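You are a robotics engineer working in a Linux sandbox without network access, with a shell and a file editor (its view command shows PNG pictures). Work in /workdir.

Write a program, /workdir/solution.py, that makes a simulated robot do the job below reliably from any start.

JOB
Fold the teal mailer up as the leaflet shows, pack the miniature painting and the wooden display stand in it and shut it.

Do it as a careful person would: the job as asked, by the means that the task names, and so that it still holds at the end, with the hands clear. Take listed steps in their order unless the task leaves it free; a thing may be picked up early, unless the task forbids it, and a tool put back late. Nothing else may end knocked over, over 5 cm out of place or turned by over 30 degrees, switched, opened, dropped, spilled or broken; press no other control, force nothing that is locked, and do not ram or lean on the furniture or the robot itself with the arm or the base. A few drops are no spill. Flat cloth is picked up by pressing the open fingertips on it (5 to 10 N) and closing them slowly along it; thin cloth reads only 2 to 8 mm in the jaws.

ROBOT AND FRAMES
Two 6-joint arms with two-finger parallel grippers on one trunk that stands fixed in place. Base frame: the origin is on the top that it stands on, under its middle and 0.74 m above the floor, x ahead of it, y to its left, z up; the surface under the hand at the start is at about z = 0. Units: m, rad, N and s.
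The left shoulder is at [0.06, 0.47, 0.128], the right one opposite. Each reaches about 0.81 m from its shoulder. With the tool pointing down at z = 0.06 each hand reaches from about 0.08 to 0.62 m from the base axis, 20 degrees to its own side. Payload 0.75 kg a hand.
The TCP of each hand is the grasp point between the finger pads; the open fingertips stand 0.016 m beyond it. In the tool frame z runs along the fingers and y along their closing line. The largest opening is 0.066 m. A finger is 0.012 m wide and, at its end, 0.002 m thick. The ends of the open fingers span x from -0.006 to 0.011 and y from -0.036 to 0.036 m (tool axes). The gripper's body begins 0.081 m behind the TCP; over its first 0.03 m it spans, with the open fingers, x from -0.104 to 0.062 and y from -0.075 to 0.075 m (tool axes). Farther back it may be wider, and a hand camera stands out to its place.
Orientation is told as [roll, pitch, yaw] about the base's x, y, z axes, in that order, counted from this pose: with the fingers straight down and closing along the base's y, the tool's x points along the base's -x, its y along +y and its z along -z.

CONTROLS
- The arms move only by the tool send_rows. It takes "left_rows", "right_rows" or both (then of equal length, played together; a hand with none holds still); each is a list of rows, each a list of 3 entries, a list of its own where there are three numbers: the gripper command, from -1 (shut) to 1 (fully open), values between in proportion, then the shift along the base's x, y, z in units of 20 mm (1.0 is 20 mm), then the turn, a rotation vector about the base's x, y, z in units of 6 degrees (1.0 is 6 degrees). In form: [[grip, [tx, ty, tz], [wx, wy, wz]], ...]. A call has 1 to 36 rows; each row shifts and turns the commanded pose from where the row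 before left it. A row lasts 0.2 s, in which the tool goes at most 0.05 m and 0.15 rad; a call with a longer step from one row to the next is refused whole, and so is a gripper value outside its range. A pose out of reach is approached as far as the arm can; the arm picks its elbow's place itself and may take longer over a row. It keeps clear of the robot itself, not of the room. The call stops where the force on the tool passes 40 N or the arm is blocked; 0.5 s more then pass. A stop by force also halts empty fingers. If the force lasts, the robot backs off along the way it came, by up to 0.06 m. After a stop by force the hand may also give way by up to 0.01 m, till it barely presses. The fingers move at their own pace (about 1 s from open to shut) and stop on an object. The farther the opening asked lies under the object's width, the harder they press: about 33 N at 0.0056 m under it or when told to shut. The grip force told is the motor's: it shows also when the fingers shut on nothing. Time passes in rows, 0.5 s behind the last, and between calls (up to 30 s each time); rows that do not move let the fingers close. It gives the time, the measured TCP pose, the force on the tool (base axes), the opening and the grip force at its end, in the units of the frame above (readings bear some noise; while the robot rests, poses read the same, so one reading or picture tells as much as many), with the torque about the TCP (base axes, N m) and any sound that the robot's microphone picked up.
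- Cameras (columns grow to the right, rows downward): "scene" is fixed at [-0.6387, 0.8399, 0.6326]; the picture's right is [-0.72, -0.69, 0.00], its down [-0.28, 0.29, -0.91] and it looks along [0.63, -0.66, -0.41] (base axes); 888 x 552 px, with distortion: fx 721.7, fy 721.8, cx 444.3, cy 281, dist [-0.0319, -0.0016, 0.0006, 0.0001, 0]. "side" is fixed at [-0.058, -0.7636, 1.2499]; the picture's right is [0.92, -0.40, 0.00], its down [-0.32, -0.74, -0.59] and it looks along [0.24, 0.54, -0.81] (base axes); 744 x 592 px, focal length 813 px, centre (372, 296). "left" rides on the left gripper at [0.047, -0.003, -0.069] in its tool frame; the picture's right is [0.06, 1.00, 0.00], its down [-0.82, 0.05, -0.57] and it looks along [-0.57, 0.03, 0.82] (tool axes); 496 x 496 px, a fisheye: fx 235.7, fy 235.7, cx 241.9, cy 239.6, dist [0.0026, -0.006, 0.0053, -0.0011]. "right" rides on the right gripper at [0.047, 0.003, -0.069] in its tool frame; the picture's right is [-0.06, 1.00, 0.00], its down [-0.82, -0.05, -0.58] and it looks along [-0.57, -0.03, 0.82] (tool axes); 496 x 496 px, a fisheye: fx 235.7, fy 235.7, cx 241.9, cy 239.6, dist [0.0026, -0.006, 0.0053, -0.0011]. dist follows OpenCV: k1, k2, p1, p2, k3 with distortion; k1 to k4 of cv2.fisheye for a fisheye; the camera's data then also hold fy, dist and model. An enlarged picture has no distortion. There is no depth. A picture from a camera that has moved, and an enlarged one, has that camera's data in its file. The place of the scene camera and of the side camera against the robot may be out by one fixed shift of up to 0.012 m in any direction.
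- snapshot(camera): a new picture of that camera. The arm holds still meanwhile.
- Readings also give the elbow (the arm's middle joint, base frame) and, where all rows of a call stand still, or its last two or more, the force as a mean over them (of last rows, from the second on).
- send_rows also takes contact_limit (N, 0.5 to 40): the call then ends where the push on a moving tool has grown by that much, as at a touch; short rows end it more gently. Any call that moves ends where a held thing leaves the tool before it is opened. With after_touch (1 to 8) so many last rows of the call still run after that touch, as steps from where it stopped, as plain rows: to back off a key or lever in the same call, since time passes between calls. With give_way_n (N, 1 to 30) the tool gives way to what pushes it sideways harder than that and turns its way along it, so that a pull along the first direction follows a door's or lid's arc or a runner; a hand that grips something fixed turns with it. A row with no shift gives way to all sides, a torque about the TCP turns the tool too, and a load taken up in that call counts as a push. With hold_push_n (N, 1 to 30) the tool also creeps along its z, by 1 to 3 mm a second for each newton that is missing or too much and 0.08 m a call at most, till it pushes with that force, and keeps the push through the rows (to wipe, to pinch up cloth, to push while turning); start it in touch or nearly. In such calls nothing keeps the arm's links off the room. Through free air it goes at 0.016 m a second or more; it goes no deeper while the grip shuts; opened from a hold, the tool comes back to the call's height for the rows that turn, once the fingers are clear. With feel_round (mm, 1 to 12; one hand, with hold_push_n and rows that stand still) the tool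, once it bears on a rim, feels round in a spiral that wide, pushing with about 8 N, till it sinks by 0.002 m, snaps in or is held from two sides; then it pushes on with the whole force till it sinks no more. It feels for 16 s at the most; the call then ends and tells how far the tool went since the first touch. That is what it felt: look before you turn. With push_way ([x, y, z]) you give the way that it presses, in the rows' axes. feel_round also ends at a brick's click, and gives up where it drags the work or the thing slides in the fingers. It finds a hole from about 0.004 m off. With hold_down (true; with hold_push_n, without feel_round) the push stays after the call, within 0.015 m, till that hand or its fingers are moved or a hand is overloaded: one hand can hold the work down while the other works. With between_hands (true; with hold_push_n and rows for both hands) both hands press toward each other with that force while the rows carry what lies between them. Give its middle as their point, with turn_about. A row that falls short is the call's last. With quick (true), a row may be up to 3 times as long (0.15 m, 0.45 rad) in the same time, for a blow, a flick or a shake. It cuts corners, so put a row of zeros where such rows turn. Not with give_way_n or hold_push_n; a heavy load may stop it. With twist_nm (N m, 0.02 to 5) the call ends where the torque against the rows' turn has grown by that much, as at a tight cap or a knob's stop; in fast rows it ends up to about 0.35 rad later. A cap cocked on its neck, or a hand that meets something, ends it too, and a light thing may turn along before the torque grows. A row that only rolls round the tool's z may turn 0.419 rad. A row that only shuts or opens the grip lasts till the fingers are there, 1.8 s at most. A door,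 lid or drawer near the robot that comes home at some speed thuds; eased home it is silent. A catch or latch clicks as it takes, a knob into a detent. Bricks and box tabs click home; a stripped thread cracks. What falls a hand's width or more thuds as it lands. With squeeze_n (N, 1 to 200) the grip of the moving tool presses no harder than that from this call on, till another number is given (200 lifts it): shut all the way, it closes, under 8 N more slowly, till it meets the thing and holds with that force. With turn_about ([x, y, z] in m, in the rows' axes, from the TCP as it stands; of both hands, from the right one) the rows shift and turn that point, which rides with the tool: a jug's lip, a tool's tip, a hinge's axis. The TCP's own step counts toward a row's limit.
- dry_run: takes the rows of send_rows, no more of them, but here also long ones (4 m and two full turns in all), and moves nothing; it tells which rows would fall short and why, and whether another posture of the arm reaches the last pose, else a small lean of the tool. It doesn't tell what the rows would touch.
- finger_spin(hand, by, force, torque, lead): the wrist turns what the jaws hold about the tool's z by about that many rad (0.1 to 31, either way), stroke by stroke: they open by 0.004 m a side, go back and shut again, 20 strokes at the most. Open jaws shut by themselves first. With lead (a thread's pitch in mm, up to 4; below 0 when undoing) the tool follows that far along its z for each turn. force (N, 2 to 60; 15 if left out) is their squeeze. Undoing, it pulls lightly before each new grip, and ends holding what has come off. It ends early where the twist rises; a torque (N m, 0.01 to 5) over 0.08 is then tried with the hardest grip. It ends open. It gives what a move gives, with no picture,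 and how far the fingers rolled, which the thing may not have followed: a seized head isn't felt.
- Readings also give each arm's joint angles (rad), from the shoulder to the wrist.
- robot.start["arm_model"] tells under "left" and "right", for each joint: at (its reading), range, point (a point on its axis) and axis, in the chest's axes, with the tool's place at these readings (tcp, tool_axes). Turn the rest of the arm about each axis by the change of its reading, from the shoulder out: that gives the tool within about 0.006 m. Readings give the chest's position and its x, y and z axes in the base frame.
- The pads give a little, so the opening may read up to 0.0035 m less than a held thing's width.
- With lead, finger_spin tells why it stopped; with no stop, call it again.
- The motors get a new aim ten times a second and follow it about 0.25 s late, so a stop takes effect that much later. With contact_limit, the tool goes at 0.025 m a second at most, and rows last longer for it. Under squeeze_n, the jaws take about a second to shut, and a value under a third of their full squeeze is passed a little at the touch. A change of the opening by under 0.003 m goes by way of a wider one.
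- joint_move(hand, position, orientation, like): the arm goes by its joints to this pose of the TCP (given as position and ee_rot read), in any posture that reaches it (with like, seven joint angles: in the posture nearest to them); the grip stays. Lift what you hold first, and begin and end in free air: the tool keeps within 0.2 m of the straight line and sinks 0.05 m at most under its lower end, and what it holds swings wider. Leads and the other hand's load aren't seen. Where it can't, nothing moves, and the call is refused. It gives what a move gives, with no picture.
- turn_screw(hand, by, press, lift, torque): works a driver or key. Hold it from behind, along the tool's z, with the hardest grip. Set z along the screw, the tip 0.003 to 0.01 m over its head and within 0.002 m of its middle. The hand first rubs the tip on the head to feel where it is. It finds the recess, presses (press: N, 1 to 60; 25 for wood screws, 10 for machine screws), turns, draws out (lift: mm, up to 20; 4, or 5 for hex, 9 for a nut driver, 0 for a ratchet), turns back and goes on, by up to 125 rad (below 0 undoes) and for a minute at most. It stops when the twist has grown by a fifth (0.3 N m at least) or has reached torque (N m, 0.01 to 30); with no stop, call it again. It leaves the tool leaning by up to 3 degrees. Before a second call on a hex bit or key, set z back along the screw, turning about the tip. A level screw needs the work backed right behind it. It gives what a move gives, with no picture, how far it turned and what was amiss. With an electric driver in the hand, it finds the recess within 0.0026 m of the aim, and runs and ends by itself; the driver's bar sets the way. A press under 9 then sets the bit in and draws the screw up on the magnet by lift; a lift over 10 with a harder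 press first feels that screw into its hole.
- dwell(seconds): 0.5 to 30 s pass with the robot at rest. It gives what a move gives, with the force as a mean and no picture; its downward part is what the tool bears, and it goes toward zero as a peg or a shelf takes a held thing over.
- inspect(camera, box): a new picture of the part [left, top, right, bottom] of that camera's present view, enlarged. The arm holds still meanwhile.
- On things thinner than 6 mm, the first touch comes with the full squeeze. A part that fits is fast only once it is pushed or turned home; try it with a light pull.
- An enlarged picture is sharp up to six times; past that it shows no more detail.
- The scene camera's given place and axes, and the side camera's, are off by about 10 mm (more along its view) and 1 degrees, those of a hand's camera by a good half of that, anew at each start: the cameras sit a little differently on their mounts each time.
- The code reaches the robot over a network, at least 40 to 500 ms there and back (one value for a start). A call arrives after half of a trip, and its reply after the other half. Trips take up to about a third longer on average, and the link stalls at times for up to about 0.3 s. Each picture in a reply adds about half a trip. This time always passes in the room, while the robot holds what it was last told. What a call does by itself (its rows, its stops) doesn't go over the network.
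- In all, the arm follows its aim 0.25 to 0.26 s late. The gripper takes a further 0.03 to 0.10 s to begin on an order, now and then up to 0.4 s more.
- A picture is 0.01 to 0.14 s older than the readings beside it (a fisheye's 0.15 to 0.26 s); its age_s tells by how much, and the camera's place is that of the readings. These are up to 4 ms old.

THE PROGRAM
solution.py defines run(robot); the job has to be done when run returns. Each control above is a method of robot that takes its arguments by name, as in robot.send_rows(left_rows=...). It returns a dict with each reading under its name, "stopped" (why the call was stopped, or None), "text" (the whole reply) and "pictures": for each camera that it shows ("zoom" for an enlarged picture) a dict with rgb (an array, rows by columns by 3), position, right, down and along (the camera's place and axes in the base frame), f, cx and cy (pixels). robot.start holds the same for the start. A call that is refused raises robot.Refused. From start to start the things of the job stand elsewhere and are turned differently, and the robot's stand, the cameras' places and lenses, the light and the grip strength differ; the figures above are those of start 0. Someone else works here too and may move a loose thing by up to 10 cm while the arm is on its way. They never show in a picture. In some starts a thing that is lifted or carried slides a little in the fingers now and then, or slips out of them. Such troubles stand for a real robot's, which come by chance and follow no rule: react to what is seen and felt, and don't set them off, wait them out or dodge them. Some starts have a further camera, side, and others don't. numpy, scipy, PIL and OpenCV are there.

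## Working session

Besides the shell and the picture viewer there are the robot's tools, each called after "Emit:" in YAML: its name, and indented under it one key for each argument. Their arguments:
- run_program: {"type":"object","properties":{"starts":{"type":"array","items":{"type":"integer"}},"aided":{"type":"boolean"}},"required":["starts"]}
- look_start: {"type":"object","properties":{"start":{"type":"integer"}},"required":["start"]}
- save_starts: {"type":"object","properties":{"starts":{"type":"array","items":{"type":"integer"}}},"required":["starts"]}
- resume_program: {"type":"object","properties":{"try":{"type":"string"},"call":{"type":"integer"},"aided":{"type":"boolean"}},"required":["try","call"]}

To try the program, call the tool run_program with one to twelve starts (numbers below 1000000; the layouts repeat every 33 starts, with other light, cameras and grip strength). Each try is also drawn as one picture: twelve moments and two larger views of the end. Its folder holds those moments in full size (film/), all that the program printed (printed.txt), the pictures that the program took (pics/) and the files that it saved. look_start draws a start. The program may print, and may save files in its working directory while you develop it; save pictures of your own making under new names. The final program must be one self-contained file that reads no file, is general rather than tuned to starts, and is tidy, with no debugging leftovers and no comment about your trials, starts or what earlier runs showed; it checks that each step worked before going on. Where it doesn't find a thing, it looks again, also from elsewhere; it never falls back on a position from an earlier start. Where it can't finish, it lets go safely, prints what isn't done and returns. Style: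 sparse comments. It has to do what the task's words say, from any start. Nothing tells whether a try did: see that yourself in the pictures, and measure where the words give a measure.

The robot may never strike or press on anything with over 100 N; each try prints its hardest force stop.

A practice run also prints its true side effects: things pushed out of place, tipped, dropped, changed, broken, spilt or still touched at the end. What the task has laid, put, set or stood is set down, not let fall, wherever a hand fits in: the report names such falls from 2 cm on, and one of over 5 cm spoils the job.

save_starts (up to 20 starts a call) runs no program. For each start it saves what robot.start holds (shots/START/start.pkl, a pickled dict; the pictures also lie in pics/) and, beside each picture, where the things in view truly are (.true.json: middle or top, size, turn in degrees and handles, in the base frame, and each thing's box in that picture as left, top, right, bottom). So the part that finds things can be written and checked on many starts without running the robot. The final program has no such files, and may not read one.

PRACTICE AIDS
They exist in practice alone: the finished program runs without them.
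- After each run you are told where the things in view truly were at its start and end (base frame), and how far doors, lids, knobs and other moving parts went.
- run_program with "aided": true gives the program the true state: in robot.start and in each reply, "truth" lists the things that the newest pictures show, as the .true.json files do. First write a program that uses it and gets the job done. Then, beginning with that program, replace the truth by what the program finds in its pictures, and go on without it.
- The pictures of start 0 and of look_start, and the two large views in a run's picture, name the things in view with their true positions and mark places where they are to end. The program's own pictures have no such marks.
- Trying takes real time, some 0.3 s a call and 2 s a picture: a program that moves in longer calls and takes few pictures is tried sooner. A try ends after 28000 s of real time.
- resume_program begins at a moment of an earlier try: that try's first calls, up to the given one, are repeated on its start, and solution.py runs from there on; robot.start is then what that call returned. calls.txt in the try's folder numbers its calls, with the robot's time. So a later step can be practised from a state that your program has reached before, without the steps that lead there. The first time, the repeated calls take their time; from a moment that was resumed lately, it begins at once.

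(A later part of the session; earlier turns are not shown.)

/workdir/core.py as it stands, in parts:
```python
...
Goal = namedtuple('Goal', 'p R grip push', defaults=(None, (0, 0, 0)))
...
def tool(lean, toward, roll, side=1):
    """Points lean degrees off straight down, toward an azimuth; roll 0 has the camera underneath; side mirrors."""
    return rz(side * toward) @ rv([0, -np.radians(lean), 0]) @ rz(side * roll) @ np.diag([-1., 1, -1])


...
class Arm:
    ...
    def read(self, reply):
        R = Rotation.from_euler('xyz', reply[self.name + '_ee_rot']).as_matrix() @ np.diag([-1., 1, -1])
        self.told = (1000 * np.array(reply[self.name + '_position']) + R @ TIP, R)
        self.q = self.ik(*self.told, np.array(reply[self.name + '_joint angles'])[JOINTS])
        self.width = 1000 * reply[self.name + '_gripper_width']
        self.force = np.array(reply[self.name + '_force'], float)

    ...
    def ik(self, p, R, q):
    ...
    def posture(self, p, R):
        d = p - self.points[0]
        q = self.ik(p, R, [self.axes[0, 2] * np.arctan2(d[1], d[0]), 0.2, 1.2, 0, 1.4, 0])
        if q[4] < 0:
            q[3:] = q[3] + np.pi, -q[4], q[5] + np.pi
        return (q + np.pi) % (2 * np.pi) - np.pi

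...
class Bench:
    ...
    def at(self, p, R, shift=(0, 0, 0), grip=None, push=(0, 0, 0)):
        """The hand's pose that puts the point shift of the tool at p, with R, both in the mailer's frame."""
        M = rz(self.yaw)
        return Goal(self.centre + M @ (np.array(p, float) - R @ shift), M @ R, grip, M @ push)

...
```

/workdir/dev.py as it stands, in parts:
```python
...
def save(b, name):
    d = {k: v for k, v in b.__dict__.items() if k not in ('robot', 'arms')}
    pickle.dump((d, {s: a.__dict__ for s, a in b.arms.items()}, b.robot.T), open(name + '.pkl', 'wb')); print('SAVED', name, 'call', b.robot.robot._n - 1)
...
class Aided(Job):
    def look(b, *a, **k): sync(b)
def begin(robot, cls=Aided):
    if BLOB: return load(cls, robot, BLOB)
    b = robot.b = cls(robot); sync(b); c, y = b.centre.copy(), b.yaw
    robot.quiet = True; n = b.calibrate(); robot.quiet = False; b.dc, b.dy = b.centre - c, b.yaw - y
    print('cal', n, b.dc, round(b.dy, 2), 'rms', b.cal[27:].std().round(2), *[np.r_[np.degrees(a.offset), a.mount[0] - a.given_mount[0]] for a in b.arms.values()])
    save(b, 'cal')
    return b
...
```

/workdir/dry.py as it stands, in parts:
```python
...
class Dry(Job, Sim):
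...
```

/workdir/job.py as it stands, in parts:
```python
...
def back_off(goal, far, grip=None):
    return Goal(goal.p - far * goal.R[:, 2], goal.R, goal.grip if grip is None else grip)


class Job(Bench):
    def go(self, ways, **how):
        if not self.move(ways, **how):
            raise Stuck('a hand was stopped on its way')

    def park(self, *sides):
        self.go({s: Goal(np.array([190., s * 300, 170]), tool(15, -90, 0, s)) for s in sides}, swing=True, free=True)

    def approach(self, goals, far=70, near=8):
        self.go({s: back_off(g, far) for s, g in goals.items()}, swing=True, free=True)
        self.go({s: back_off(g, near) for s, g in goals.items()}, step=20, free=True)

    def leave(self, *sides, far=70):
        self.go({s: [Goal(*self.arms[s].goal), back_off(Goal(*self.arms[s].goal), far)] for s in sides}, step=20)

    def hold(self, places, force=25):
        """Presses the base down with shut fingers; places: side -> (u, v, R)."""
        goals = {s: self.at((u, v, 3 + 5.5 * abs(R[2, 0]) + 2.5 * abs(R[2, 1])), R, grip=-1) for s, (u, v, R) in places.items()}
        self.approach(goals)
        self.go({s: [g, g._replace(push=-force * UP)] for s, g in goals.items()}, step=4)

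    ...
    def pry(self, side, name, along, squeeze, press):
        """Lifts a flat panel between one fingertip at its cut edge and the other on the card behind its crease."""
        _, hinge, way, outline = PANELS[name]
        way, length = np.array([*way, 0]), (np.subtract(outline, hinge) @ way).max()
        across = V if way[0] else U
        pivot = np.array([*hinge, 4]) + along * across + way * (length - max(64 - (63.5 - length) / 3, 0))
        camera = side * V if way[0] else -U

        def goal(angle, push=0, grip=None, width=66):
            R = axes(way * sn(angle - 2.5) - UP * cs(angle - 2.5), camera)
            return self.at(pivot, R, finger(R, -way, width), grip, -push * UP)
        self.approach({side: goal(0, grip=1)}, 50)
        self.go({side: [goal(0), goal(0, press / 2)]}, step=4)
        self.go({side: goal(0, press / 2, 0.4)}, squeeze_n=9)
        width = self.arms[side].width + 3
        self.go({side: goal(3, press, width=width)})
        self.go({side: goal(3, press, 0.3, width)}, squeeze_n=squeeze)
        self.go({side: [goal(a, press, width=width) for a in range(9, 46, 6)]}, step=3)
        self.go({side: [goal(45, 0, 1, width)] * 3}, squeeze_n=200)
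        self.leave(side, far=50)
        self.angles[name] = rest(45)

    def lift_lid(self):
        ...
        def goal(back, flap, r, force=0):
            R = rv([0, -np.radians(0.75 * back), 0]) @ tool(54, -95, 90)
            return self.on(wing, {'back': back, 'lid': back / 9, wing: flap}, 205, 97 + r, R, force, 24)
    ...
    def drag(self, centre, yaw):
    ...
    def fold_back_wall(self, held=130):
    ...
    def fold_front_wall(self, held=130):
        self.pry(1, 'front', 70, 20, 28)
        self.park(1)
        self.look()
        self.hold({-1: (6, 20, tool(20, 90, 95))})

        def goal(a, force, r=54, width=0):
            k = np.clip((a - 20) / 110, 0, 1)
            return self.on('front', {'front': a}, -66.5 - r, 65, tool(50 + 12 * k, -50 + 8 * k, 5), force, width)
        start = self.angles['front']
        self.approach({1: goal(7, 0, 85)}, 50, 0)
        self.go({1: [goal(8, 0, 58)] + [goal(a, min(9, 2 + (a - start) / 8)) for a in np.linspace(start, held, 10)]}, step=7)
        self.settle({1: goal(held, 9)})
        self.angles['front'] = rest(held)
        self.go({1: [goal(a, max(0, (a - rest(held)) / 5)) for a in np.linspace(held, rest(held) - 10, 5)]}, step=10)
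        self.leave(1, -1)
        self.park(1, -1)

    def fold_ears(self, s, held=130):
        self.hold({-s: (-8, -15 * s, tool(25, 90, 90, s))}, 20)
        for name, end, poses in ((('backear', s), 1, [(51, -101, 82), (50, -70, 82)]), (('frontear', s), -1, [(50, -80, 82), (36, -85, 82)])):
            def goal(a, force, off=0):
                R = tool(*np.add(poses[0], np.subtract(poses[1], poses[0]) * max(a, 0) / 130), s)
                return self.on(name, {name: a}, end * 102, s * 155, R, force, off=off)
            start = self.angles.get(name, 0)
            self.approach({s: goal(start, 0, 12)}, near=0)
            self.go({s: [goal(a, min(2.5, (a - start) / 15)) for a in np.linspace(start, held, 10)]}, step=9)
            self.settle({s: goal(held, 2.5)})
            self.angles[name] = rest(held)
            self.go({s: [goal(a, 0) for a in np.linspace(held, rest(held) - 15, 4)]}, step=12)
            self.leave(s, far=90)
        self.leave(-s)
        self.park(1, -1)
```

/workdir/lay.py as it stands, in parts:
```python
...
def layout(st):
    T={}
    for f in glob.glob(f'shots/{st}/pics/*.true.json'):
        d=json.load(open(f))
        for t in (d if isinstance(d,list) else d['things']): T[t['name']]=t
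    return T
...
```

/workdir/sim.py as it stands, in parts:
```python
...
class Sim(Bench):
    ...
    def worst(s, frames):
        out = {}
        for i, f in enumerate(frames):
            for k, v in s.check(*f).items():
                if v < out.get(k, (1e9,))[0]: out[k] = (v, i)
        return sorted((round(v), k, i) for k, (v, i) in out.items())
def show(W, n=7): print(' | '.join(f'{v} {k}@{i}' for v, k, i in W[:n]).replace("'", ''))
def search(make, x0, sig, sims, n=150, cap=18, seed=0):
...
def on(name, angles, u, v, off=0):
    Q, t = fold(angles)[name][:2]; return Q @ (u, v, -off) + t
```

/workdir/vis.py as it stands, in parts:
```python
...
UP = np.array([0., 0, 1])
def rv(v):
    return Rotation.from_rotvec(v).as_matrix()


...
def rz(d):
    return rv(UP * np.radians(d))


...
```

```bash
cd /workdir; cat dev.py mk.py last.sh sim.py dry.py d2.py lay.py tips.py
```

```text
import sys, pickle
np.set_printoptions(precision=1, suppress=True, linewidth=200)
SH = {'front wall': 'front', 'back wall': 'back', 'lid': 'lid', 'tuck flap': 'tuck'}
for _s, _n in HANDS.items():
    for _a, _b in {'front ear': 'frontear', 'back ear': 'backear', 'outer wall': 'outer', 'wall top': 'top', 'inner wall': 'inner', 'lid wing': 'wing'}.items():
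        SH[_n + ' ' + _a] = (_b, _s)
def short(k):
    return {'front': 'F', 'back': 'B', 'lid': 'Lid', 'tuck': 'T'}[k] if isinstance(k, str) else 'lr'[k[1] < 0] + {'frontear': 'fe', 'backear': 'be', 'outer': 'o', 'top': 't', 'inner': 'i', 'wing': 'w'}[k[0]]
class Spy:
    def __init__(s, robot):
        s.robot, s.start, s.Refused, s.T, s.last, s.b, s.quiet = robot, robot.start, robot.Refused, {}, {}, None, False
        s.note(robot.start)
    def note(s, r):
        s.T.update({t['name']: t for t in r.get('truth', [])}); s.time = r.get('time')
    def angles(s):
        return {v: s.T['teal mailer ' + k]['now'] for k, v in SH.items() if 'teal mailer ' + k in s.T}
    def state(s, full=False):
        m = s.T.get('teal mailer'); A = s.angles()
        now = {short(k): round(a) for k, a in A.items()}
        if m: now['M'] = f"{m['centre'][0]*1000:.0f},{m['centre'][1]*1000:.0f},{m['centre'][2]*1000:.0f},{(m['yaw']+270)%360-180:.0f},t{m['tilt']}"
        out = ' '.join(f'{k}={v}' for k, v in now.items() if v != (0 if full else s.last.get(k, 0))); s.last = now
        return out
    def __getattr__(s, name):
        def call(**k):
            r = getattr(s.robot, name)(**k); s.note(r)
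            if name == 'send_rows' and not s.quiet:
                b = s.b; out = ''
                for side, h in HANDS.items():
                    if h + '_rows' in k:
                        a = b.arms[side]; a.read(r); M = rz(b.yaw)
                        out += f" {h[0].upper()}{b.local(*a.pose)[0].round().astype(int)} e{((a.pose[0]-a.goal[0])@M).round().astype(int)} F{(a.force@M).round().astype(int)} w{a.width:.0f}".replace('  ', ' ').replace('[ ', '[').replace('  ', ' ')
                snd = [l for l in r['text'].split('\n') if 'sound' in l.lower() or 'click' in l.lower() or 'short' in l.lower()]
                print(f"{s.robot._n - 1}{out} {s.state()}", (r['stopped'] or '')[:75], *[l[:150] for l in snd])
            elif not s.quiet:
                st = s.state()
                if st: print(s.robot._n - 1, name, st)
            return r
        return call
def sync(b, pose=True):
    m = b.robot.T['teal mailer']; b.angles = b.robot.angles()
    if pose: b.centre = np.array([*m['centre'][:2], 0]) * 1000 + getattr(b, 'dc', 0); b.yaw = (m['yaw'] + 270) % 360 - 180 + getattr(b, 'dy', 0)
def save(b, name):
    d = {k: v for k, v in b.__dict__.items() if k not in ('robot', 'arms')}
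    pickle.dump((d, {s: a.__dict__ for s, a in b.arms.items()}, b.robot.T), open(name + '.pkl', 'wb')); print('SAVED', name, 'call', b.robot.robot._n - 1)
def load(cls, robot, blob):
    import base64
    d, arms, T = pickle.loads(base64.b64decode(blob)); b = cls.__new__(cls); b.__dict__.update(d); b.robot = robot; b.arms = {}; robot.b = b
    robot.T = {**T, **robot.T}
    for s, a in arms.items():
        b.arms[s] = Arm.__new__(Arm); b.arms[s].push = np.zeros(3); b.arms[s].extra = np.zeros(3); b.arms[s].__dict__.update(a)
    return b
class Aided(Job):
    def look(b, *a, **k): sync(b)
def begin(robot, cls=Aided):
    if BLOB: return load(cls, robot, BLOB)
    b = robot.b = cls(robot); sync(b); c, y = b.centre.copy(), b.yaw
    robot.quiet = True; n = b.calibrate(); robot.quiet = False; b.dc, b.dy = b.centre - c, b.yaw - y
    print('cal', n, b.dc, round(b.dy, 2), 'rms', b.cal[27:].std().round(2), *[np.r_[np.degrees(a.offset), a.mount[0] - a.given_mount[0]] for a in b.arms.values()])
    save(b, 'cal')
    return b
def run(robot):
    so = sys.stdout; sys.stdout = open('log.txt', 'w')
    try: main(Spy(robot))
    except Exception:
        import traceback; print(*traceback.format_exc().split('\n')[-8:], sep='\n')
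    finally: sys.stdout.close(); sys.stdout = so
import sys,re,base64,os
parts=[f for f in ('vis.py','tips.py','core.py','job.py') if os.path.exists(f)]+['dev.py',sys.argv[1]]
src=''.join(re.sub(r'(?m)^from (vis|tips|core|job) import \*\n','',open(f).read())+'\n' for f in parts)
blob=base64.b64encode(open(sys.argv[2],'rb').read()).decode() if len(sys.argv)>2 else ''
open('solution.py','w').write(src+f'BLOB={blob!r}\n')
compile(src,'s','exec')
D=$(ls -d runs/* | tail -1); cut -c1-${1:-150} $D/log.txt
from core import *
import pickle, itertools
from scipy.spatial import ConvexHull
np.set_printoptions(precision=1, suppress=True, linewidth=200)
START = pickle.load(open('shots/23/start.pkl', 'rb'))
class R0: start = START
def box(x, y, z): return np.array(list(itertools.product(x, y, z)), float)
def parts(w):
    P = {}
    for s in (1, -1):
        def ring(d): return [(x, s * y, 15.5 - d) for x in (-1.5 - d * .364, 9.5 + d * .25) for y in (w / 2 + d * .087, min(w / 2 + 2.5 + d * .445, w / 2 + 40))]
        P['tip%+d' % s] = np.array(ring(0) + ring(22)); P['fin%+d' % s] = np.array(ring(22) + ring(84) + ring(96))
    P['rail'] = box((-41, 29), (-76, 76), (-81, -104)); P['fish'] = box((29, 64), (-20, 20), (-70, -100))
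    P['dummy'] = box((-65, -120), (-23, 23), (-90, -138)); P['brk'] = box((-30, -70), (-15, 15), (-104, -130))
    P['wrist'] = box((-33, 33), (-35, 35), (-104, -215))
    return {k: v - TIP for k, v in P.items()}
_c = {}
def shape(w):
    w = round(w / 3) * 3
    if w not in _c:
        P = parts(w); pts = []
        for v in P.values():
            pts += [a + (b - a) * s for a, b in itertools.combinations(v, 2) for s in np.linspace(0, 1, 2 + int(np.linalg.norm(a - b) / 14))]
        _c[w] = (P, {k: ConvexHull(v).equations for k, v in P.items()}, np.unique(np.round(np.array(pts) / 4) * 4, axis=0))
    return _c[w]
GRID = {}
for n, P in PANELS.items():
    o = np.array(P[3], float); g = np.array([(x, y) for x in np.arange(o[:, 0].min(), o[:, 0].max(), 9) for y in np.arange(o[:, 1].min() + .1, o[:, 1].max(), 9)])
    e = np.concatenate([np.linspace(a, b, 2 + int(np.linalg.norm(a - b) / 4)) for a, b in zip(o, np.roll(o, -1, 0))])
    g = np.r_[g[inside(o, g)], e]; GRID[n] = np.c_[g, np.full(len(g), 1.5)]
POLE = np.array([(50 * cs(a), 50 * sn(a), z) for a in range(0, 360, 20) for z in range(0, 90, 12)] + [(48 - .36 * z + 25 * cs(a), 25 * sn(a), z) for a in range(0, 360, 30) for z in range(85, 500, 12)])
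LEAF = np.array([(425 + .4 * z, y, z) for y in range(-500, -60, 15) for z in range(0, 270, 15)])
class Sim(Bench):
    def __init__(s, x=240, y=0, yaw=0):
        Bench.__init__(s, R0); s.centre, s.yaw = np.array([x, y, 0.]), yaw
    def dist(s, g, w, X, skip=()):
        P, E, _ = shape(w); x = (X - g[0]) @ g[1]
        return min(((x @ e[:, :3].T + e[:, 3]).max(1).min(), k) for k, e in E.items() if k[:3] not in skip)
    def cloud(s, side, g, w):
        a = s.arms[side]; q = a.posture(g[0], g[1]); P = a.links(q)[2]
        arm = np.r_[np.linspace(P[1], P[2], 12), np.linspace(P[2], P[4], 14)]
        m = min((q - a.range[:, 0]).min(), (a.range[:, 1] - q).min(), q[2] - .3, abs(q[4]) - .12) if np.linalg.norm(a.fk(q)[0] - g[0]) < 1 else -1
        return shape(w)[2] @ g[1].T + g[0], arm, m, q
    def check(s, hands, angles, touch={}):
        """hands: side -> (goal, width); touch: side -> {panel: parts that may touch}. Returns {what: clearance}."""
        placed = fold(angles); M = rz(s.yaw); out = {}
        X = {n: (GRID[n] @ placed[n][0].T + placed[n][1]) @ M.T + s.centre for n in PANELS}
        C = {side: s.cloud(side, g, w) for side, (g, w) in hands.items()}
        for side, (g, w) in hands.items():
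            h = HANDS[side][0].upper(); pts, arm, m, q = C[side]; out[h + ' joint'] = m * 150
            z, k = min(((v @ g[1].T + g[0])[:, 2].min(), k) for k, v in shape(w)[0].items() if k[:3] != 'tip'); out[f'{h} {k} table'] = z + (8 if k[:3] == 'fin' else -3)
            for nm, O in (('pole', POLE), ('leaf', LEAF)):
                d, k = s.dist(g, w, O); out[f'{h} {k} {nm}'] = d - 5
                out[f'{h} arm {nm}'] = np.linalg.norm(arm[:, None] - O[::3], axis=2).min() - 35
            for n in PANELS:
                if X[n][:, 2].max() < 5: continue
                d, k = s.dist(g, w, X[n], touch.get(side, {}).get(n, ())); out[f'{h} {k} {n}'] = d - 1.5
                out[f'{h} arm {n}'] = np.linalg.norm(arm[12:, None] - X[n][::5], axis=2).min() - 32
            if -side in hands:
                d, k = s.dist(g, w, C[-side][0]); out[f'{h} {k} other'] = d - 8
                d, k = s.dist(g, w, C[-side][1]); out[f'{h} {k} otherarm'] = d - 40
        return out
    def worst(s, frames):
        out = {}
        for i, f in enumerate(frames):
            for k, v in s.check(*f).items():
                if v < out.get(k, (1e9,))[0]: out[k] = (v, i)
        return sorted((round(v), k, i) for k, (v, i) in out.items())
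def show(W, n=7): print(' | '.join(f'{v} {k}@{i}' for v, k, i in W[:n]).replace("'", ''))
def search(make, x0, sig, sims, n=150, cap=18, seed=0):
    rg = np.random.default_rng(seed); x0, sig = np.array(x0, float), np.array(sig, float)
    def score(x):
        W = sorted(sum((s.worst(make(s, *x)) for s in sims), []))
        return -sum(max(0, cap - w[0]) ** 2 for w in W) - 3 * (((x - x0) / np.maximum(sig, 1e-9)) ** 2).sum(), W
    best = (*score(x0), x0)
    for i in range(n):
        x = best[2] + sig * rg.normal(size=len(x0)) * (rg.random(len(x0)) < 0.4) * (1 - 0.75 * i / n)
        sc = score(x)
        if sc[0] > best[0]: best = (*sc, x)
    print(best[2].round(), round(best[0])); show(best[1]); return best[2]
def on(name, angles, u, v, off=0):
    Q, t = fold(angles)[name][:2]; return Q @ (u, v, -off) + t
from sim import *
from job import *
import sys
class Dry(Job, Sim):
    log = {}; stage = ''; every = 2
    def look(s, *a, **k): pass
    def settle(s, *a, **k): return True
    def move(s, ways, step=35, swing=False, **k):
        plans = {h: s.arms[h].plan(w if isinstance(w, list) else [w], step, swing) for h, w in ways.items()}
        n = max(map(len, plans.values())); s.rows = getattr(s, 'rows', 0) + n + 3
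        f = sys._getframe(1)
        while f.f_code.co_name in ('go', 'park', 'approach', 'leave', 'hold'): f = f.f_back
        where = f'{f.f_code.co_name}:{f.f_lineno}'
        for i in range(n):
            for h, p in plans.items():
                a = s.arms[h]; a.aim, a.grip, a.push = p[min(i, len(p) - 1)]; a.q = a.aim; a.width = max(0, 33 * (a.grip + 1))
            if (n - 1 - i) % s.every == 0 and s.checking:
                for key, v in s.check({h: (a.goal, a.width) for h, a in s.arms.items()}, s.angles).items():
                    if not swing and key[2:5] in ('tip', 'fin') and 'table' not in key and 'other' not in key: continue
                    if v < s.log.get(where, {}).get(key, 12): s.log.setdefault(where, {})[key] = v
        return True
    def report(s):
        for w, d in s.log.items(): print(w, ' | '.join(f'{v:.0f} {k}' for k, v in sorted(d.items(), key=lambda x: x[1])[:4]).replace("'", ''))
        s.log.clear()
from dry import *
s=Dry(217,42,6); s.checking=True
s.park(1,-1); s.lift_lid(); s.drag(np.array([240,0,0.]),0); s.fold_back_wall(); s.fold_front_wall(); s.fold_ears(1); s.fold_ears(-1); s.report(); print(s.rows*.2)
from vis import *
import json,glob,pickle
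def layout(st):
    T={}
    for f in glob.glob(f'shots/{st}/pics/*.true.json'):
        d=json.load(open(f))
        for t in (d if isinstance(d,list) else d['things']): T[t['name']]=t
    return T
if __name__=='__main__':
  ims=[]; names=set()
  for st in range(33):
    T=layout(st); im=np.full((200,250,3),255,np.uint8); S=0.25
    px=lambda p: np.round(np.c_[125-np.array(p)[:,1]*S,175-np.array(p)[:,0]*S]*16).astype(np.int32)
    m=T['teal mailer']; c=np.array(m['centre'][:2])*1000; M=rz(m['yaw']+90)[:2,:2]
    for n,P in PANELS.items(): cv2.polylines(im,[px(np.array(P[3])@M.T+c)],True,(130,130,0),1,cv2.LINE_AA,4)
    cv2.circle(im,(125,175),12,(0,0,0),-1)
    for n,t in T.items():
        if n.startswith('teal') or n.startswith('goal') or 'size' not in t: continue
        names.add(n); a,b=np.array(t['size'][:2])*500
        col=(0,0,255) if 'painting' in n else (0,140,0) if 'display' in n else (120,120,120)
        cv2.polylines(im,[px(np.array([(a,b),(a,-b),(-a,-b),(-a,b)])@rz(t['yaw'])[:2,:2].T+np.array(t['centre'][:2])*1000)],True,col,2 if col[0]==0 else 1,cv2.LINE_AA,4)
    cv2.putText(im,f"{st} {c[0]:.0f},{c[1]:.0f},{m['yaw']+90:.0f}",(2,12),0,0.45,(0,0,0),1); im[-1]=0; im[:,-1]=0
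    ims.append(im)
  ims+=[ims[0]*0]*3
  cv2.imwrite('pics/m.png',np.vstack([np.hstack(ims[i:i+6]) for i in range(0,36,6)])); print(names)
from vis import *
def tip_corners(views):
    """The two corners of each open fingertip in a hand camera's pictures: left pair, then right pair."""
    light = np.percentile([v.light for v in views], 80, axis=0).astype(np.float32)
    x0, y0 = (views[0].c - [200, 130]).astype(int)
    fine = cv2.resize(light[y0:y0 + 220, x0:x0 + 400], None, fx=4, fy=4, interpolation=cv2.INTER_CUBIC)
    level = (np.percentile(fine, 15) + cv2.dilate(fine, np.ones((25, 25)))) / 2
    dark = cv2.morphologyEx((fine < np.minimum(level, 100)).astype(np.uint8), cv2.MORPH_OPEN, np.ones((5, 5)))
    out = []
    for side, half in ((1, dark[:, :800]), (-1, dark[:, :799:-1])):
        loops = cv2.findContours(np.ascontiguousarray(half), cv2.RETR_EXTERNAL, cv2.CHAIN_APPROX_NONE)[0]
        c = max(loops, key=cv2.contourArea)[:, 0].astype(float)
        c = np.roll(c, -np.argmax(c @ [0.8, -1]), 0)
        dist = np.linalg.norm(c - c[0], axis=1) / 4
        lines = []
        for way, near, far in ((1, 4, 22), (-1, 4, 14), (-1, 28, 46)):
            d = dist[::way]
            q = c[::way][np.argmax(d > near):np.argmax(d > far)]
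            n = np.linalg.svd(q - q.mean(0), full_matrices=False)[2][1]
            lines.append([*n, -n @ q.mean(0)])
        for a, b in zip(lines, lines[1:]):
            x, y, w = np.cross(a, b)
            out.append([x0 - 0.375 + (x / w if side > 0 else 1599 - x / w) / 4, y0 - 0.375 + y / w / 4])
    return np.array(out)
```

View /workdir/start0/pics/000_scene.png

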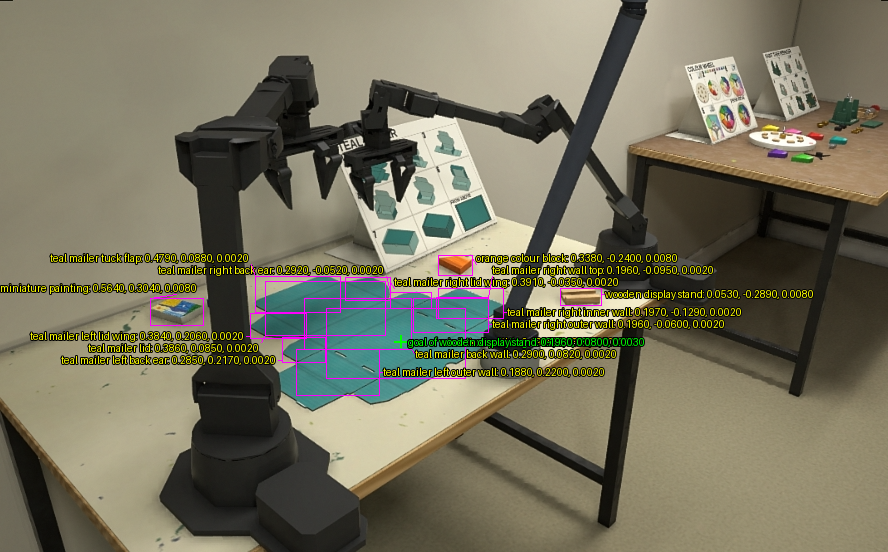

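```bash
cd /workdir; python3 -c "
from lay import *
T=layout(23)
for n,t in T.items():
    if 'mailer ' not in n or 'lid' in n: print(t)
" | cut -c1-420; ls runs | tail -5; ls runs/020_start23; cat mont.py
```

```text
{'name': 'teal mailer', 'centre': [0.217, 0.042, 0.002], 'size': [0.216, 0.133, 0.003], 'yaw': -84.0, 'tilt': 0, 'foot_top_z': [0.0, 0.003], 'box': [62, 39, 218, 149]}
{'name': 'miniature painting', 'centre': [0.35, 0.441, 0.008], 'size': [0.08, 0.055, 0.016], 'yaw': 47.0, 'tilt': 0, 'foot_top_z': [0.0, 0.016], 'box': [345, 155, 392, 211]}
{'name': 'wooden display stand', 'centre': [0.066, -0.298, 0.008], 'size': [0.07, 0.04, 0.016], 'yaw': -8.0, 'tilt': 0, 'foot_top_z': [0.0, 0.016]}
{'name': 'teal mailer right lid wing', 'centre': [0.423, -0.059, 0.002], 'handles': [[0.44, -0.08, 0.002]], 'moves': 'turns', 'axis': [-1.0, -0.1, 0.0], 'pivot': [0.418, -0.036, 0.002], 'now': 0.0, 'shut_open': [90.0, 0.0], 'box': [90, 172, 118, 220]}
{'name': 'orange colour block', 'centre': [0.338, -0.24, 0.008], 'size': [0.074, 0.052, 0.016], 'yaw': -7.0, 'tilt': 0, 'foot_top_z': [0.0, 0.016], 'box': [19, 152, 50, 193]}
{'name': 'teal mailer lid', 'centre': [0.41, 0.06, 0.002], 'moves': 'turns', 'axis': [0.1, -1.0, 0.0], 'pivot': [0.346, 0.054, 0.002], 'now': -0.0, 'shut_open': [90.0, 0.0], 'box': [102, 160, 216, 232]}
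027_start23
028_start23
029_start23
030_start23
031_start23
cal.pkl
calls.txt
film
film.png
log.txt
pics
printed.txt
solution.py
import cv2,numpy as np,sys
def mont(files,out,cols=3,w=620):
    import os
    if os.path.exists(out): os.remove(out)
    ims=[]
    for f in files:
        im=cv2.imread(f) if isinstance(f,str) else f
        h=int(im.shape[0]*w/im.shape[1])
        im=cv2.resize(im,(w,h),interpolation=cv2.INTER_AREA)
        if isinstance(f,str): cv2.putText(im,f.split('/')[-1][:-4],(4,16),0,0.55,(0,0,255),2)
        ims.append(im)
    H=max(i.shape[0] for i in ims)
    ims=[np.pad(i,((0,H-i.shape[0]),(0,0),(0,0))) for i in ims]
    while len(ims)%cols: ims.append(np.zeros_like(ims[0]))
    cv2.imwrite(out,np.vstack([np.hstack(ims[i:i+cols]) for i in range(0,len(ims),cols)]))
if __name__=='__main__':
    mont(sys.argv[4:],sys.argv[1],int(sys.argv[2]),int(sys.argv[3]))
```

```bash
cd /workdir; python3 - <<'E'
s=open('job.py').read()
s=s.replace("""        self.go({side: [goal(45, 0, 1, width)] * 3}, squeeze_n=200)
        self.leave(side, far=50)
""","""        free = goal(45, 0, 1, width)
        self.go({side: [free] * 3}, squeeze_n=200)
        self.go({side: Goal(free.p + 50 * UP, goal(20).R)}, step=12)
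""")
open('job.py','w').write(s)
E
python3 d2.py 2>&1 | tail -40 | cut -c1-220
```

```text
Traceback (most recent call last):
  File "/workdir/d2.py", line 3, in <module>
    s.park(1,-1); s.lift_lid(); s.drag(np.array([240,0,0.]),0); s.fold_back_wall(); s.fold_front_wall(); s.fold_ears(1); s.fold_ears(-1); s.report(); print(s.rows*.2)
                  ~~~~~~~~~~^^
  File "/workdir/job.py", line 78, in lift_lid
    self.go({1: [goal(0, 18, 42), goal(0, 30, 28, 1)] + [goal(a, 36, 25, 2 + a / 60) for a in range(6, 80, 12)]}, step=8)
    ~~~~~~~^^^^^^^^^^^^^^^^^^^^^^^^^^^^^^^^^^^^^^^^^^^^^^^^^^^^^^^^^^^^^^^^^^^^^^^^^^^^^^^^^^^^^^^^^^^^^^^^^^^^^^^^^^^^^^
  File "/workdir/job.py", line 17, in go
    if not self.move(ways, **how):
           ~~~~~~~~~^^^^^^^^^^^^^
  File "/workdir/dry.py", line 9, in move
    plans = {h: s.arms[h].plan(w if isinstance(w, list) else [w], step, swing) for h, w in ways.items()}
                ~~~~~~~~~~~~~~^^^^^^^^^^^^^^^^^^^^^^^^^^^^^^^^^^^^^^^^^^^^^^^^
  File "/workdir/core.py", line 132, in plan
    raise Stuck(f'the {self.name} hand does not reach {p1.round()}')
core.Stuck: the left hand does not reach [268. 160. 144.]
```

```bash
cd /workdir; cat t4b.py | cut -c1-260; cat d1.py | cut -c1-260; python3 - <<'E'
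from dry import *
s=Dry(217,42,6); print(np.degrees(s.arms[1].range).T)
wing=('wing',1)
for back in (0,20,40,60,78):
    R = rv([0, -np.radians(0.75 * back), 0]) @ tool(54, -95, 90)
    g=s.on(wing, {'back': back, 'lid': back / 9, wing: 36}, 205, 97 + 25, R, 0, 24)
    print(back,g.p,np.degrees(s.arms[1].posture(g.p,g.R)))
E
```

```text
from vis import *
import pickle
from lib0 import pose
from kin import Kin,joints
np.set_printoptions(precision=1,suppress=True,linewidth=200)
out=pickle.load(open('calfit.pkl','rb'))
def twist(ax,pt,p): return np.r_[np.cross(ax,p-pt),ax]
for st,(s,o) in out.items():
  for h in ('left','right'):
    K=Kin(s,h); Y=[];cols={k:[] for k in ('mount','joint','base','grav','dir','sign','tool')}; W=[]; q0=joints(s,h)
    for a in o:
      if a[0]!=h: continue
      p,R=pose(a[1],h); p=p*1000; tip=p+R@[3,0,16]; q=K.ik(p/1000,R,joints(a[1],h)); _,_,_,A,P=K.fk(q,True); P=P*1000
      D=a[4]@a[2].T; tt=a[5]+D@(tip-a[3]); Y.append(np.r_[tt-tip,lg(D)])
      cols['mount'].append([np.r_[R[:,i],0,0,0] for i in range(3)]+[twist(R[:,i],a[3],tip)*np.radians(1) for i in range(3)])
      J=np.array([twist(A[j],P[j],tip) for j in range(6)])*np.radians(1)
      cols['joint'].append(J)
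      cols['base'].append([np.r_[np.eye(3)[i],0,0,0] for i in range(3)]+[twist(np.eye(3)[i],P[0],tip)*np.radians(1) for i in (0,1)])
      ms=[(0.8,(P[1]+P[2])/2,1),(0.8,(P[2]+P[4])/2,3),(0.4,P[4],4),(0.8,(P[4]+tip)/2,5)]
      tau=np.array([sum(m*np.cross(c-P[j],-UP)@A[j] for m,c,k in ms if k>=j) for j in range(6)])*0.0098
      cols['sign'].append(J[3:]*np.tanh(np.r_[tau[3:5],np.cross(R[:,0]*-10,-UP)@A[5]*0.0098][:,None]/0.02)); cols['grav'].append(J[1:5]*tau[1:5,None]); cols['dir'].append(J*np.sign(q-q0)[:,None]); q0=q
    Y=np.array(Y); w=np.r_[1,1,1,[150]*3]
    print(st,h)
    for use in (['mount','joint','base'],['mount','joint','base','sign'],):
      X=np.concatenate([np.array(cols[k]) for k in use],1).transpose(0,2,1)
      A=(X*w[:,None]).reshape(-1,X.shape[2]); x=np.linalg.solve(A.T@A+0.02*np.eye(A.shape[1]),A.T@(Y*w).ravel())
      r=Y-X@x; print('  ',''.join(k[0] for k in use),r.std(0)[:3],np.degrees(r.std(0)[3:])*10,x if len(use)==4 else '')
    if st==2 and h=='right' or st==23 and h=='left': print(np.c_[r[:,:3],np.degrees(r[:,3:])].T)
from sim import *
def Lf(s,hx,hv,hl,ht,hr,pu,pl,pt,k):
    hu=max(-25,hx-s.centre[0]); RH=tool(hl,ht-s.yaw,hr); H=s.at((hu,hv,4),RH); F=[]
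    for a in (0,30,60,95):
        A={'back':a,'lid':a/8,('wing',1):36}; R=rv([0,-np.radians(a*k/100),0])@tool(pl,pt,90)
        p=on(('wing',1),A,pu,97+25,2)
        F.append(({-1:(H,0),1:(s.at(p,R,finger(R,-fold(A)['wing',1][0][:,2],24)),24)},A,{1:{('wing',1):('tip','fin')}}))
    return F
S=[Sim(*p) for p in [(140,33,7),(147,-36,-5),(196,-67,21),(172,101,12),(174,28,30),(205,65,-14)]]
def Wf(s,hu,hv,hl,ht,hr,pl,pt,pr,pl2,pt2,ear,sd):
    F=[]; H=s.at((hu,hv*sd,4),tool(hl,ht*sd,hr*sd)); e=('frontear' if ear<0 else 'backear',int(sd))
    for a in (0,45,90,132):
        k=a/132; A={'back':84,'front':84,e:a,('wing',1):19}; R=tool(pl+(pl2-pl)*k,sd*(pt+(pt2-pt)*k),pr*sd)
        F.append(({-sd:(H,0),sd:(s.at(on(e,A,ear*(66.5+36),sd*155,3),R),0)},A,{sd:{e:('tip','fin')}}))
    return F
S=[Sim(240,0,0)]
search(Wf,[-5,-20,25,90,90,55,-100,0,50,-40,1,1],[0,0,0,0,0,6,10,20,6,10,0,0],S,100)
search(Wf,[-5,-20,25,90,90,50,-100,-80,50,-60,1,1],[0,0,0,0,0,6,10,20,6,10,0,0],S,100)
search(Wf,[-5,-20,25,90,90,50,-100,80,50,-60,1,1],[0,0,0,0,0,6,10,20,6,10,0,0],S,100)
def B(s,hu,hv,hl,ht,hr,pv,pl,pt,pr,pl2,pt2):
    RH=tool(hl,ht,hr); H=s.at((hu,hv,4),RH); F=[]
    for a,r in ((42,90),(60,70),(80,56),(105,54),(130,54)):
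        k=(a-42)/88; A={'back':a,'lid':4,('wing',1):19}; R=tool(pl+(pl2-pl)*k,pt+(pt2-pt)*k,pr)
        F.append(({-1:(H,0),1:(s.at(on('back',A,66.5+r,hv+np.clip(pv,-60,60),3),R),0)},A,{1:{'back':('tip','fin'),'lid':('tip','fin')}}))
    return F
search(B,[-25,0,45,40,-30,50,73,-145,-10,40,-150],[6,10,6,15,20,10,5,10,15,8,15],S,150)
[[-175. -104.    2. -175. -105. -175.]
 [ 175.   70.  178.  175.  126.  175.]]
0 [408.6 174.   24.5] [ 19.2  23.7 115.8  77.4  51.1 -38.4]
20 [391.8 172.2  73.1] [ 23.   10.5 124.5  82.5  42.1 -48.6]
40 [358.8 169.1 112.1] [ 29.7  -2.7 134.3  93.4  31.3 -63.6]
60 [313.9 164.7 136.7] [ 41.4 -14.1 144.4 124.1  19.5 -97.2]
78 [268.3 160.2 143.7] [  57.9  -19.7  152.6 -170.3   21.6 -163.6]
```

```bash
cd /workdir; cat > d3.py <<'E'
from dry import *
from lay import layout
P=[]
for st in range(33):
    m=layout(st)['teal mailer']; P.append((m['centre'][0]*1000,m['centre'][1]*1000,m['yaw']+90))
pickle.dump(P,open('poses.pkl','wb'))
S=[Dry(*p) for p in P]; wing=('wing',1); res=[]
for lean,tow,a0,k in itertools.product((45,54,62),(-110,-95,-80),(0,-20),(0.3,0.45,0.6)):
    M=[]
    for s in S:
        a=s.arms[1]; q=None; m=9
        for back in (0,20,40,60,80):
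            R = rv([0, -np.radians(a0+k * back), 0]) @ tool(lean, tow, 90)
            g=s.on(wing, {'back': back, 'lid': back / 9, wing: 36}, 205, 97 + 25, R, 0, 24)
            q=a.posture(g.p,g.R) if q is None else a.ik(g.p,g.R,q)
            m=min(m,(q-a.range[:,0]).min(),(a.range[:,1]-q).min(),q[2]-.3,q[4]-.12)
        M.append(np.degrees(m))
    res.append((round(min(M)),round(np.median(M)),lean,tow,a0,k))
print(*sorted(res)[::-1][:24],sep='\n')
E
python3 d3.py
```

```text
(17, 25, 45, -110, -20, 0.45)
(16, 30, 45, -110, -20, 0.3)
(15, 21, 45, -110, -20, 0.6)
(14, 26, 45, -110, 0, 0.3)
(11, 25, 45, -95, -20, 0.3)
(11, 16, 45, -110, 0, 0.45)
(10, 29, 62, -110, -20, 0.3)
(10, 20, 45, -95, -20, 0.45)
(8, 28, 54, -110, -20, 0.3)
(7, 10, 45, -95, -20, 0.6)
(6, 18, 45, -80, -20, 0.3)
(5, 16, 54, -110, -20, 0.6)
(5, 11, 45, -110, 0, 0.6)
(4, 23, 54, -110, -20, 0.45)
(4, 21, 54, -110, 0, 0.3)
(4, 9, 45, -80, -20, 0.45)
(3, 18, 54, -110, 0, 0.45)
(3, 12, 45, -95, 0, 0.3)
(0, 5, 45, -95, 0, 0.45)
(-3, 24, 62, -110, -20, 0.45)
(-14, 4, 45, -80, -20, 0.6)
(-16, 24, 62, -110, 0, 0.3)
(-16, 24, 54, -95, -20, 0.3)
(-17, 8, 54, -110, 0, 0.6)
```

```bash
cd /workdir; sed -i 's/R = rv(\[0, -np.radians(0.75 \* back), 0\]) @ tool(54, -95, 90)/R = rv([0, -np.radians(0.4 * back - 12), 0]) @ tool(49, -110, 90)/' job.py; python3 d2.py 2>&1 | tail -40 | cut -c1-220
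```

```text
Traceback (most recent call last):
  File "/workdir/d2.py", line 3, in <module>
    s.park(1,-1); s.lift_lid(); s.drag(np.array([240,0,0.]),0); s.fold_back_wall(); s.fold_front_wall(); s.fold_ears(1); s.fold_ears(-1); s.report(); print(s.rows*.2)
                                                                ~~~~~~~~~~~~~~~~^^
  File "/workdir/job.py", line 106, in fold_back_wall
    self.approach({1: goal(start, 0, 6)}, 90, 0)
    ~~~~~~~~~~~~~^^^^^^^^^^^^^^^^^^^^^^^^^^^^^^^
  File "/workdir/job.py", line 24, in approach
    self.go({s: back_off(g, far) for s, g in goals.items()}, swing=True, free=True)
    ~~~~~~~^^^^^^^^^^^^^^^^^^^^^^^^^^^^^^^^^^^^^^^^^^^^^^^^^^^^^^^^^^^^^^^^^^^^^^^^
  File "/workdir/job.py", line 17, in go
    if not self.move(ways, **how):
           ~~~~~~~~~^^^^^^^^^^^^^
  File "/workdir/dry.py", line 9, in move
    plans = {h: s.arms[h].plan(w if isinstance(w, list) else [w], step, swing) for h, w in ways.items()}
                ~~~~~~~~~~~~~~^^^^^^^^^^^^^^^^^^^^^^^^^^^^^^^^^^^^^^^^^^^^^^^^
  File "/workdir/core.py", line 132, in plan
    raise Stuck(f'the {self.name} hand does not reach {p1.round()}')
core.Stuck: the left hand does not reach [457. 101.  64.]
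```

```bash
cd /workdir; python3 - <<'E'
s=open('job.py').read()
s=s.replace("""    def approach(self, goals, far=70, near=8):
        self.go({s: back_off(g, far) for s, g in goals.items()}, swing=True, free=True)
""","""    def shifted(self, goal, *by):
        return goal._replace(p=goal.p + rz(self.yaw) @ by)

    def approach(self, goals, far=70, near=8, via=(0, 0, 0)):
        self.go({s: self.shifted(back_off(g, far), *via) for s, g in goals.items()}, swing=True, free=True)
""")
s=s.replace("self.approach({1: goal(start, 0, 6)}, 90, 0)","self.approach({1: goal(start, 0, 6)}, 15, 0, (0, 130, 0))")
open('job.py','w').write(s)
E
python3 d2.py 2>&1 | tail -40 | cut -c1-220
```

```text
lift_lid:80 5 L rail table
lift_lid:81 7 L rail table
fold_back_wall:109 -2 L fish table | 4 L dummy (wing, 1) | 5 L rail lid | 5 L rail tuck
fold_back_wall:110 -31 L wrist (wing, 1) | -27 L wrist lid | -22 L wrist tuck | -15 L fish lid
fold_back_wall:113 -21 L dummy tuck | -17 L dummy lid | -14 L dummy (wing, 1)
fold_back_wall:115 1 L tip+1 (wing, 1) | 8 L tip+1 lid
pry:58 9 L rail pole
pry:59 9 L rail pole
pry:63 -11 L wrist lid | -10 L arm lid | -6 L arm tuck | -4 L wrist (wing, 1)
pry:65 -11 L wrist lid | -10 L arm lid | -6 L arm tuck | -4 L wrist (wing, 1)
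pry:66 -1 L wrist tuck | -1 L wrist lid | 1 L wrist (wing, 1) | 5 L arm tuck
fold_front_wall:121 4 R fish lid | 6 R fish tuck | 9 R fish (wing, -1) | 10 R fish back
fold_front_wall:127 4 R fish lid | 6 L rail pole | 10 R fish back
fold_front_wall:128 4 R fish lid | 4 L rail pole | 10 L fish (frontear, 1) | 10 R fish back
fold_front_wall:131 4 R fish lid | 10 R fish back
fold_front_wall:132 4 R fish lid | 10 R fish back
fold_front_wall:133 3 R fish tuck | 4 R fish lid | 6 R fish (wing, -1) | 10 R rail tuck
fold_ears:143 -22 L dummy (wing, 1) | -14 R dummy (wing, -1) | 1 R dummy leaf | 3 L rail (frontear, 1)
fold_ears:146 -22 L dummy (wing, 1) | -14 R dummy (wing, -1) | 3 L rail (frontear, 1) | 6 L rail (wing, 1)
fold_ears:136 3 L rail (frontear, 1) | 7 L rail (backear, 1) | 11 L fish (wing, 1)
fold_ears:142 -6 R dummy leaf | 3 L rail (frontear, 1) | 7 L rail (backear, 1)
fold_ears:147 3 L rail (frontear, 1) | 7 L rail (backear, 1)
fold_ears:148 3 L rail (frontear, 1) | 7 L rail (backear, 1)
fold_ears:149 11 L fish (wing, 1)
201.8
```

```bash
cd /workdir; cat > d1.py <<'E'
from sim import *
def Wf(s,hu,hv,hl,ht,hr,pl,pt,pr,pl2,pt2,ear,sd):
    F=[]; H=s.at((hu,hv*sd,4),tool(hl,ht*sd,hr*sd)); e=('frontear' if ear<0 else 'backear',int(sd))
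    for a in (0,45,90,132):
        k=a/132; A={'back':84,'front':84,e:a,('wing',1):19}; R=tool(pl+(pl2-pl)*k,sd*(pt+(pt2-pt)*k),pr*sd)
        F.append(({-sd:(H,0),sd:(s.at(on(e,A,ear*(66.5+36),sd*155,3),R),0)},A,{sd:{e:('tip','fin')}}))
    return F
S=[Sim(240,0,0)]
show(S[0].worst(Wf(S[0],-8,-15,25,90,90,51,-101,82,50,-70,1,1)))
show(S[0].worst(Wf(S[0],-8,-15,25,90,-90,51,-101,-82,50,-70,1,1)))
search(Wf,[-5,-20,25,90,90,55,-100,0,50,-60,1,1],[0,0,0,0,0,6,10,20,6,10,0,0],S,60)
search(Wf,[-5,-20,25,90,90,50,-100,-80,50,-60,1,1],[0,0,0,0,0,6,10,20,6,10,0,0],S,60)
search(Wf,[-5,-20,25,90,90,50,-100,80,50,-60,1,1],[0,0,0,0,0,6,10,20,6,10,0,0],S,60)
print(tool(51,-101,82,1).round(2), tool(25,90,90,1).round(2), tool(25,-90,90,-1).round(2))
E
python3 d1.py | cut -c1-250
```

```text
7 L dummy (wing, 1)@3 | 10 L rail (wing, 1)@2 | 16 R rail (frontear, -1)@0 | 17 R rail front@0 | 19 L fish (frontear, 1)@3 | 19 R fish back@0 | 20 R fish lid@0
-20 R dummy lid@0 | -4 R dummy (wing, -1)@0 | 4 L fish (wing, 1)@3 | 6 L rail (frontear, 1)@3 | 6 R fish front@0 | 14 L fin+1 (wing, 1)@2 | 16 L rail (wing, 1)@1
[ -5. -20.  25.  90.  90.  55. -95.   0.  53. -53.   1.   1.] -203
7 L rail (wing, 1)@3 | 11 L fish (frontear, 1)@3 | 13 L rail front@3 | 16 R fish back@0 | 17 R fish lid@0 | 18 R dummy front@0 | 18 R fish (wing, -1)@0
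[ -5. -20.  25.  90.  90.  49. -98. -88.  57. -72.   1.   1.] -145
7 L fish (wing, 1)@3 | 15 L rail (frontear, 1)@3 | 16 R fish back@0 | 17 L rail (wing, 1)@1 | 17 R fish lid@0 | 18 R dummy front@0 | 18 R fish (wing, -1)@0
[  -5.  -20.   25.   90.   90.   51. -102.   82.   48.  -73.    1.    1.] -154
6 L rail (wing, 1)@3 | 16 R fish back@0 | 17 R fish lid@0 | 18 R dummy front@0 | 18 R fish (wing, -1)@0 | 19 R rail (frontear, -1)@0 | 20 L rail lid@3
[[-1.   0.3 -0.1]
 [ 0.3  0.6 -0.8]
 [-0.1 -0.8 -0.6]] [[ 1.  -0.   0. ]
 [-0.  -0.9  0.4]
 [-0.  -0.4 -0.9]] [[-1.  -0.   0. ]
 [ 0.   0.9  0.4]
 [-0.   0.4 -0.9]]
```

```bash
cd /workdir; cat > d1.py <<'E'
from sim import *
def Wf(s,hu,hv,hl,ht,hr,pl,pt,pr,pl2,pt2,ear,sd):
    F=[]; H=s.at((hu,hv*sd,4),tool(hl,ht*sd,hr*sd)); e=('frontear' if ear<0 else 'backear',int(sd))
    for a in (0,45,90,132):
        k=a/132; A={'back':84,'front':84,e:a,('wing',1):19}; R=tool(pl+(pl2-pl)*k,sd*(pt+(pt2-pt)*k),pr*sd)
        F.append(({-sd:(H,0),sd:(s.at(on(e,A,ear*(66.5+36),sd*155,3),R),0)},A,{sd:{e:('tip','fin')}}))
    return F
S=[Sim(240,0,0)]
for r in (0,-80,80):
  search(Wf,[-8,-15,25,90,90,50,-75,r,45,-100,-1,1],[0,0,0,0,0,6,10,20,6,10,0,0],S,70)
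E
python3 d1.py | cut -c1-200
```

```text
[ -8. -15.  25.  90.  90.  54. -81.  -7.  40. -86.  -1.   1.] -41
13 L rail (wing, 1)@2 | 16 R rail (frontear, -1)@0 | 17 R rail front@0 | 18 L fin-1 front@3 | 18 L joint@0 | 19 R fish back@0 | 20 R fish lid@0
[ -8. -15.  25.  90.  90.  50. -78. -80.  45. -97.  -1.   1.] -6
16 R rail (frontear, -1)@0 | 17 R rail front@0 | 18 L fish (wing, 1)@2 | 18 L joint@3 | 19 R fish back@0 | 20 R fish lid@0 | 21 R fish (wing, -1)@0
[ -8. -15.  25.  90.  90.  54. -66. 127.  41. -88.  -1.   1.] -97
11 L fin+1 front@3 | 14 L rail (wing, 1)@2 | 16 R rail (frontear, -1)@0 | 17 R rail front@0 | 19 R fish back@0 | 20 L rail table@0 | 20 R fish lid@0
```

```bash
cd /workdir; python3 - <<'E'
s=open('job.py').read()
s=s.replace("[(51, -101, 82), (50, -70, 82)]","[(49, -98, -88), (57, -72, -88)]").replace("[(50, -80, 82), (36, -85, 82)]","[(50, -78, -80), (45, -97, -80)]")
s=s.replace("""        self.pry(1, 'front', 70, 20, 28)
        self.park(1)
        self.look()
        self.hold({-1: (6""","""        self.hold({-1: (6""")
open('job.py','w').write(s)
E
cat > t14.py <<'E'
def main(robot):
    b = begin(robot)
    b.park(1, -1); b.lift_lid(); b.look(); save(b, 'lid')
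    b.drag(np.array([240, 0, 0.]), 0); b.look(); save(b, 'drag')
    b.pry(1, 'front', 70, 20, 28); b.park(1); b.look(); save(b, 'pry')
    b.fold_back_wall(); b.look(); save(b, 'back')
    b.fold_front_wall(); b.look(); save(b, 'front')
    b.fold_ears(1); b.look(); b.fold_ears(-1); b.look(); save(b, 'ears')
E
python3 mk.py t14.py runs/020_start23/cal.pkl
```

```text
(no output)
```

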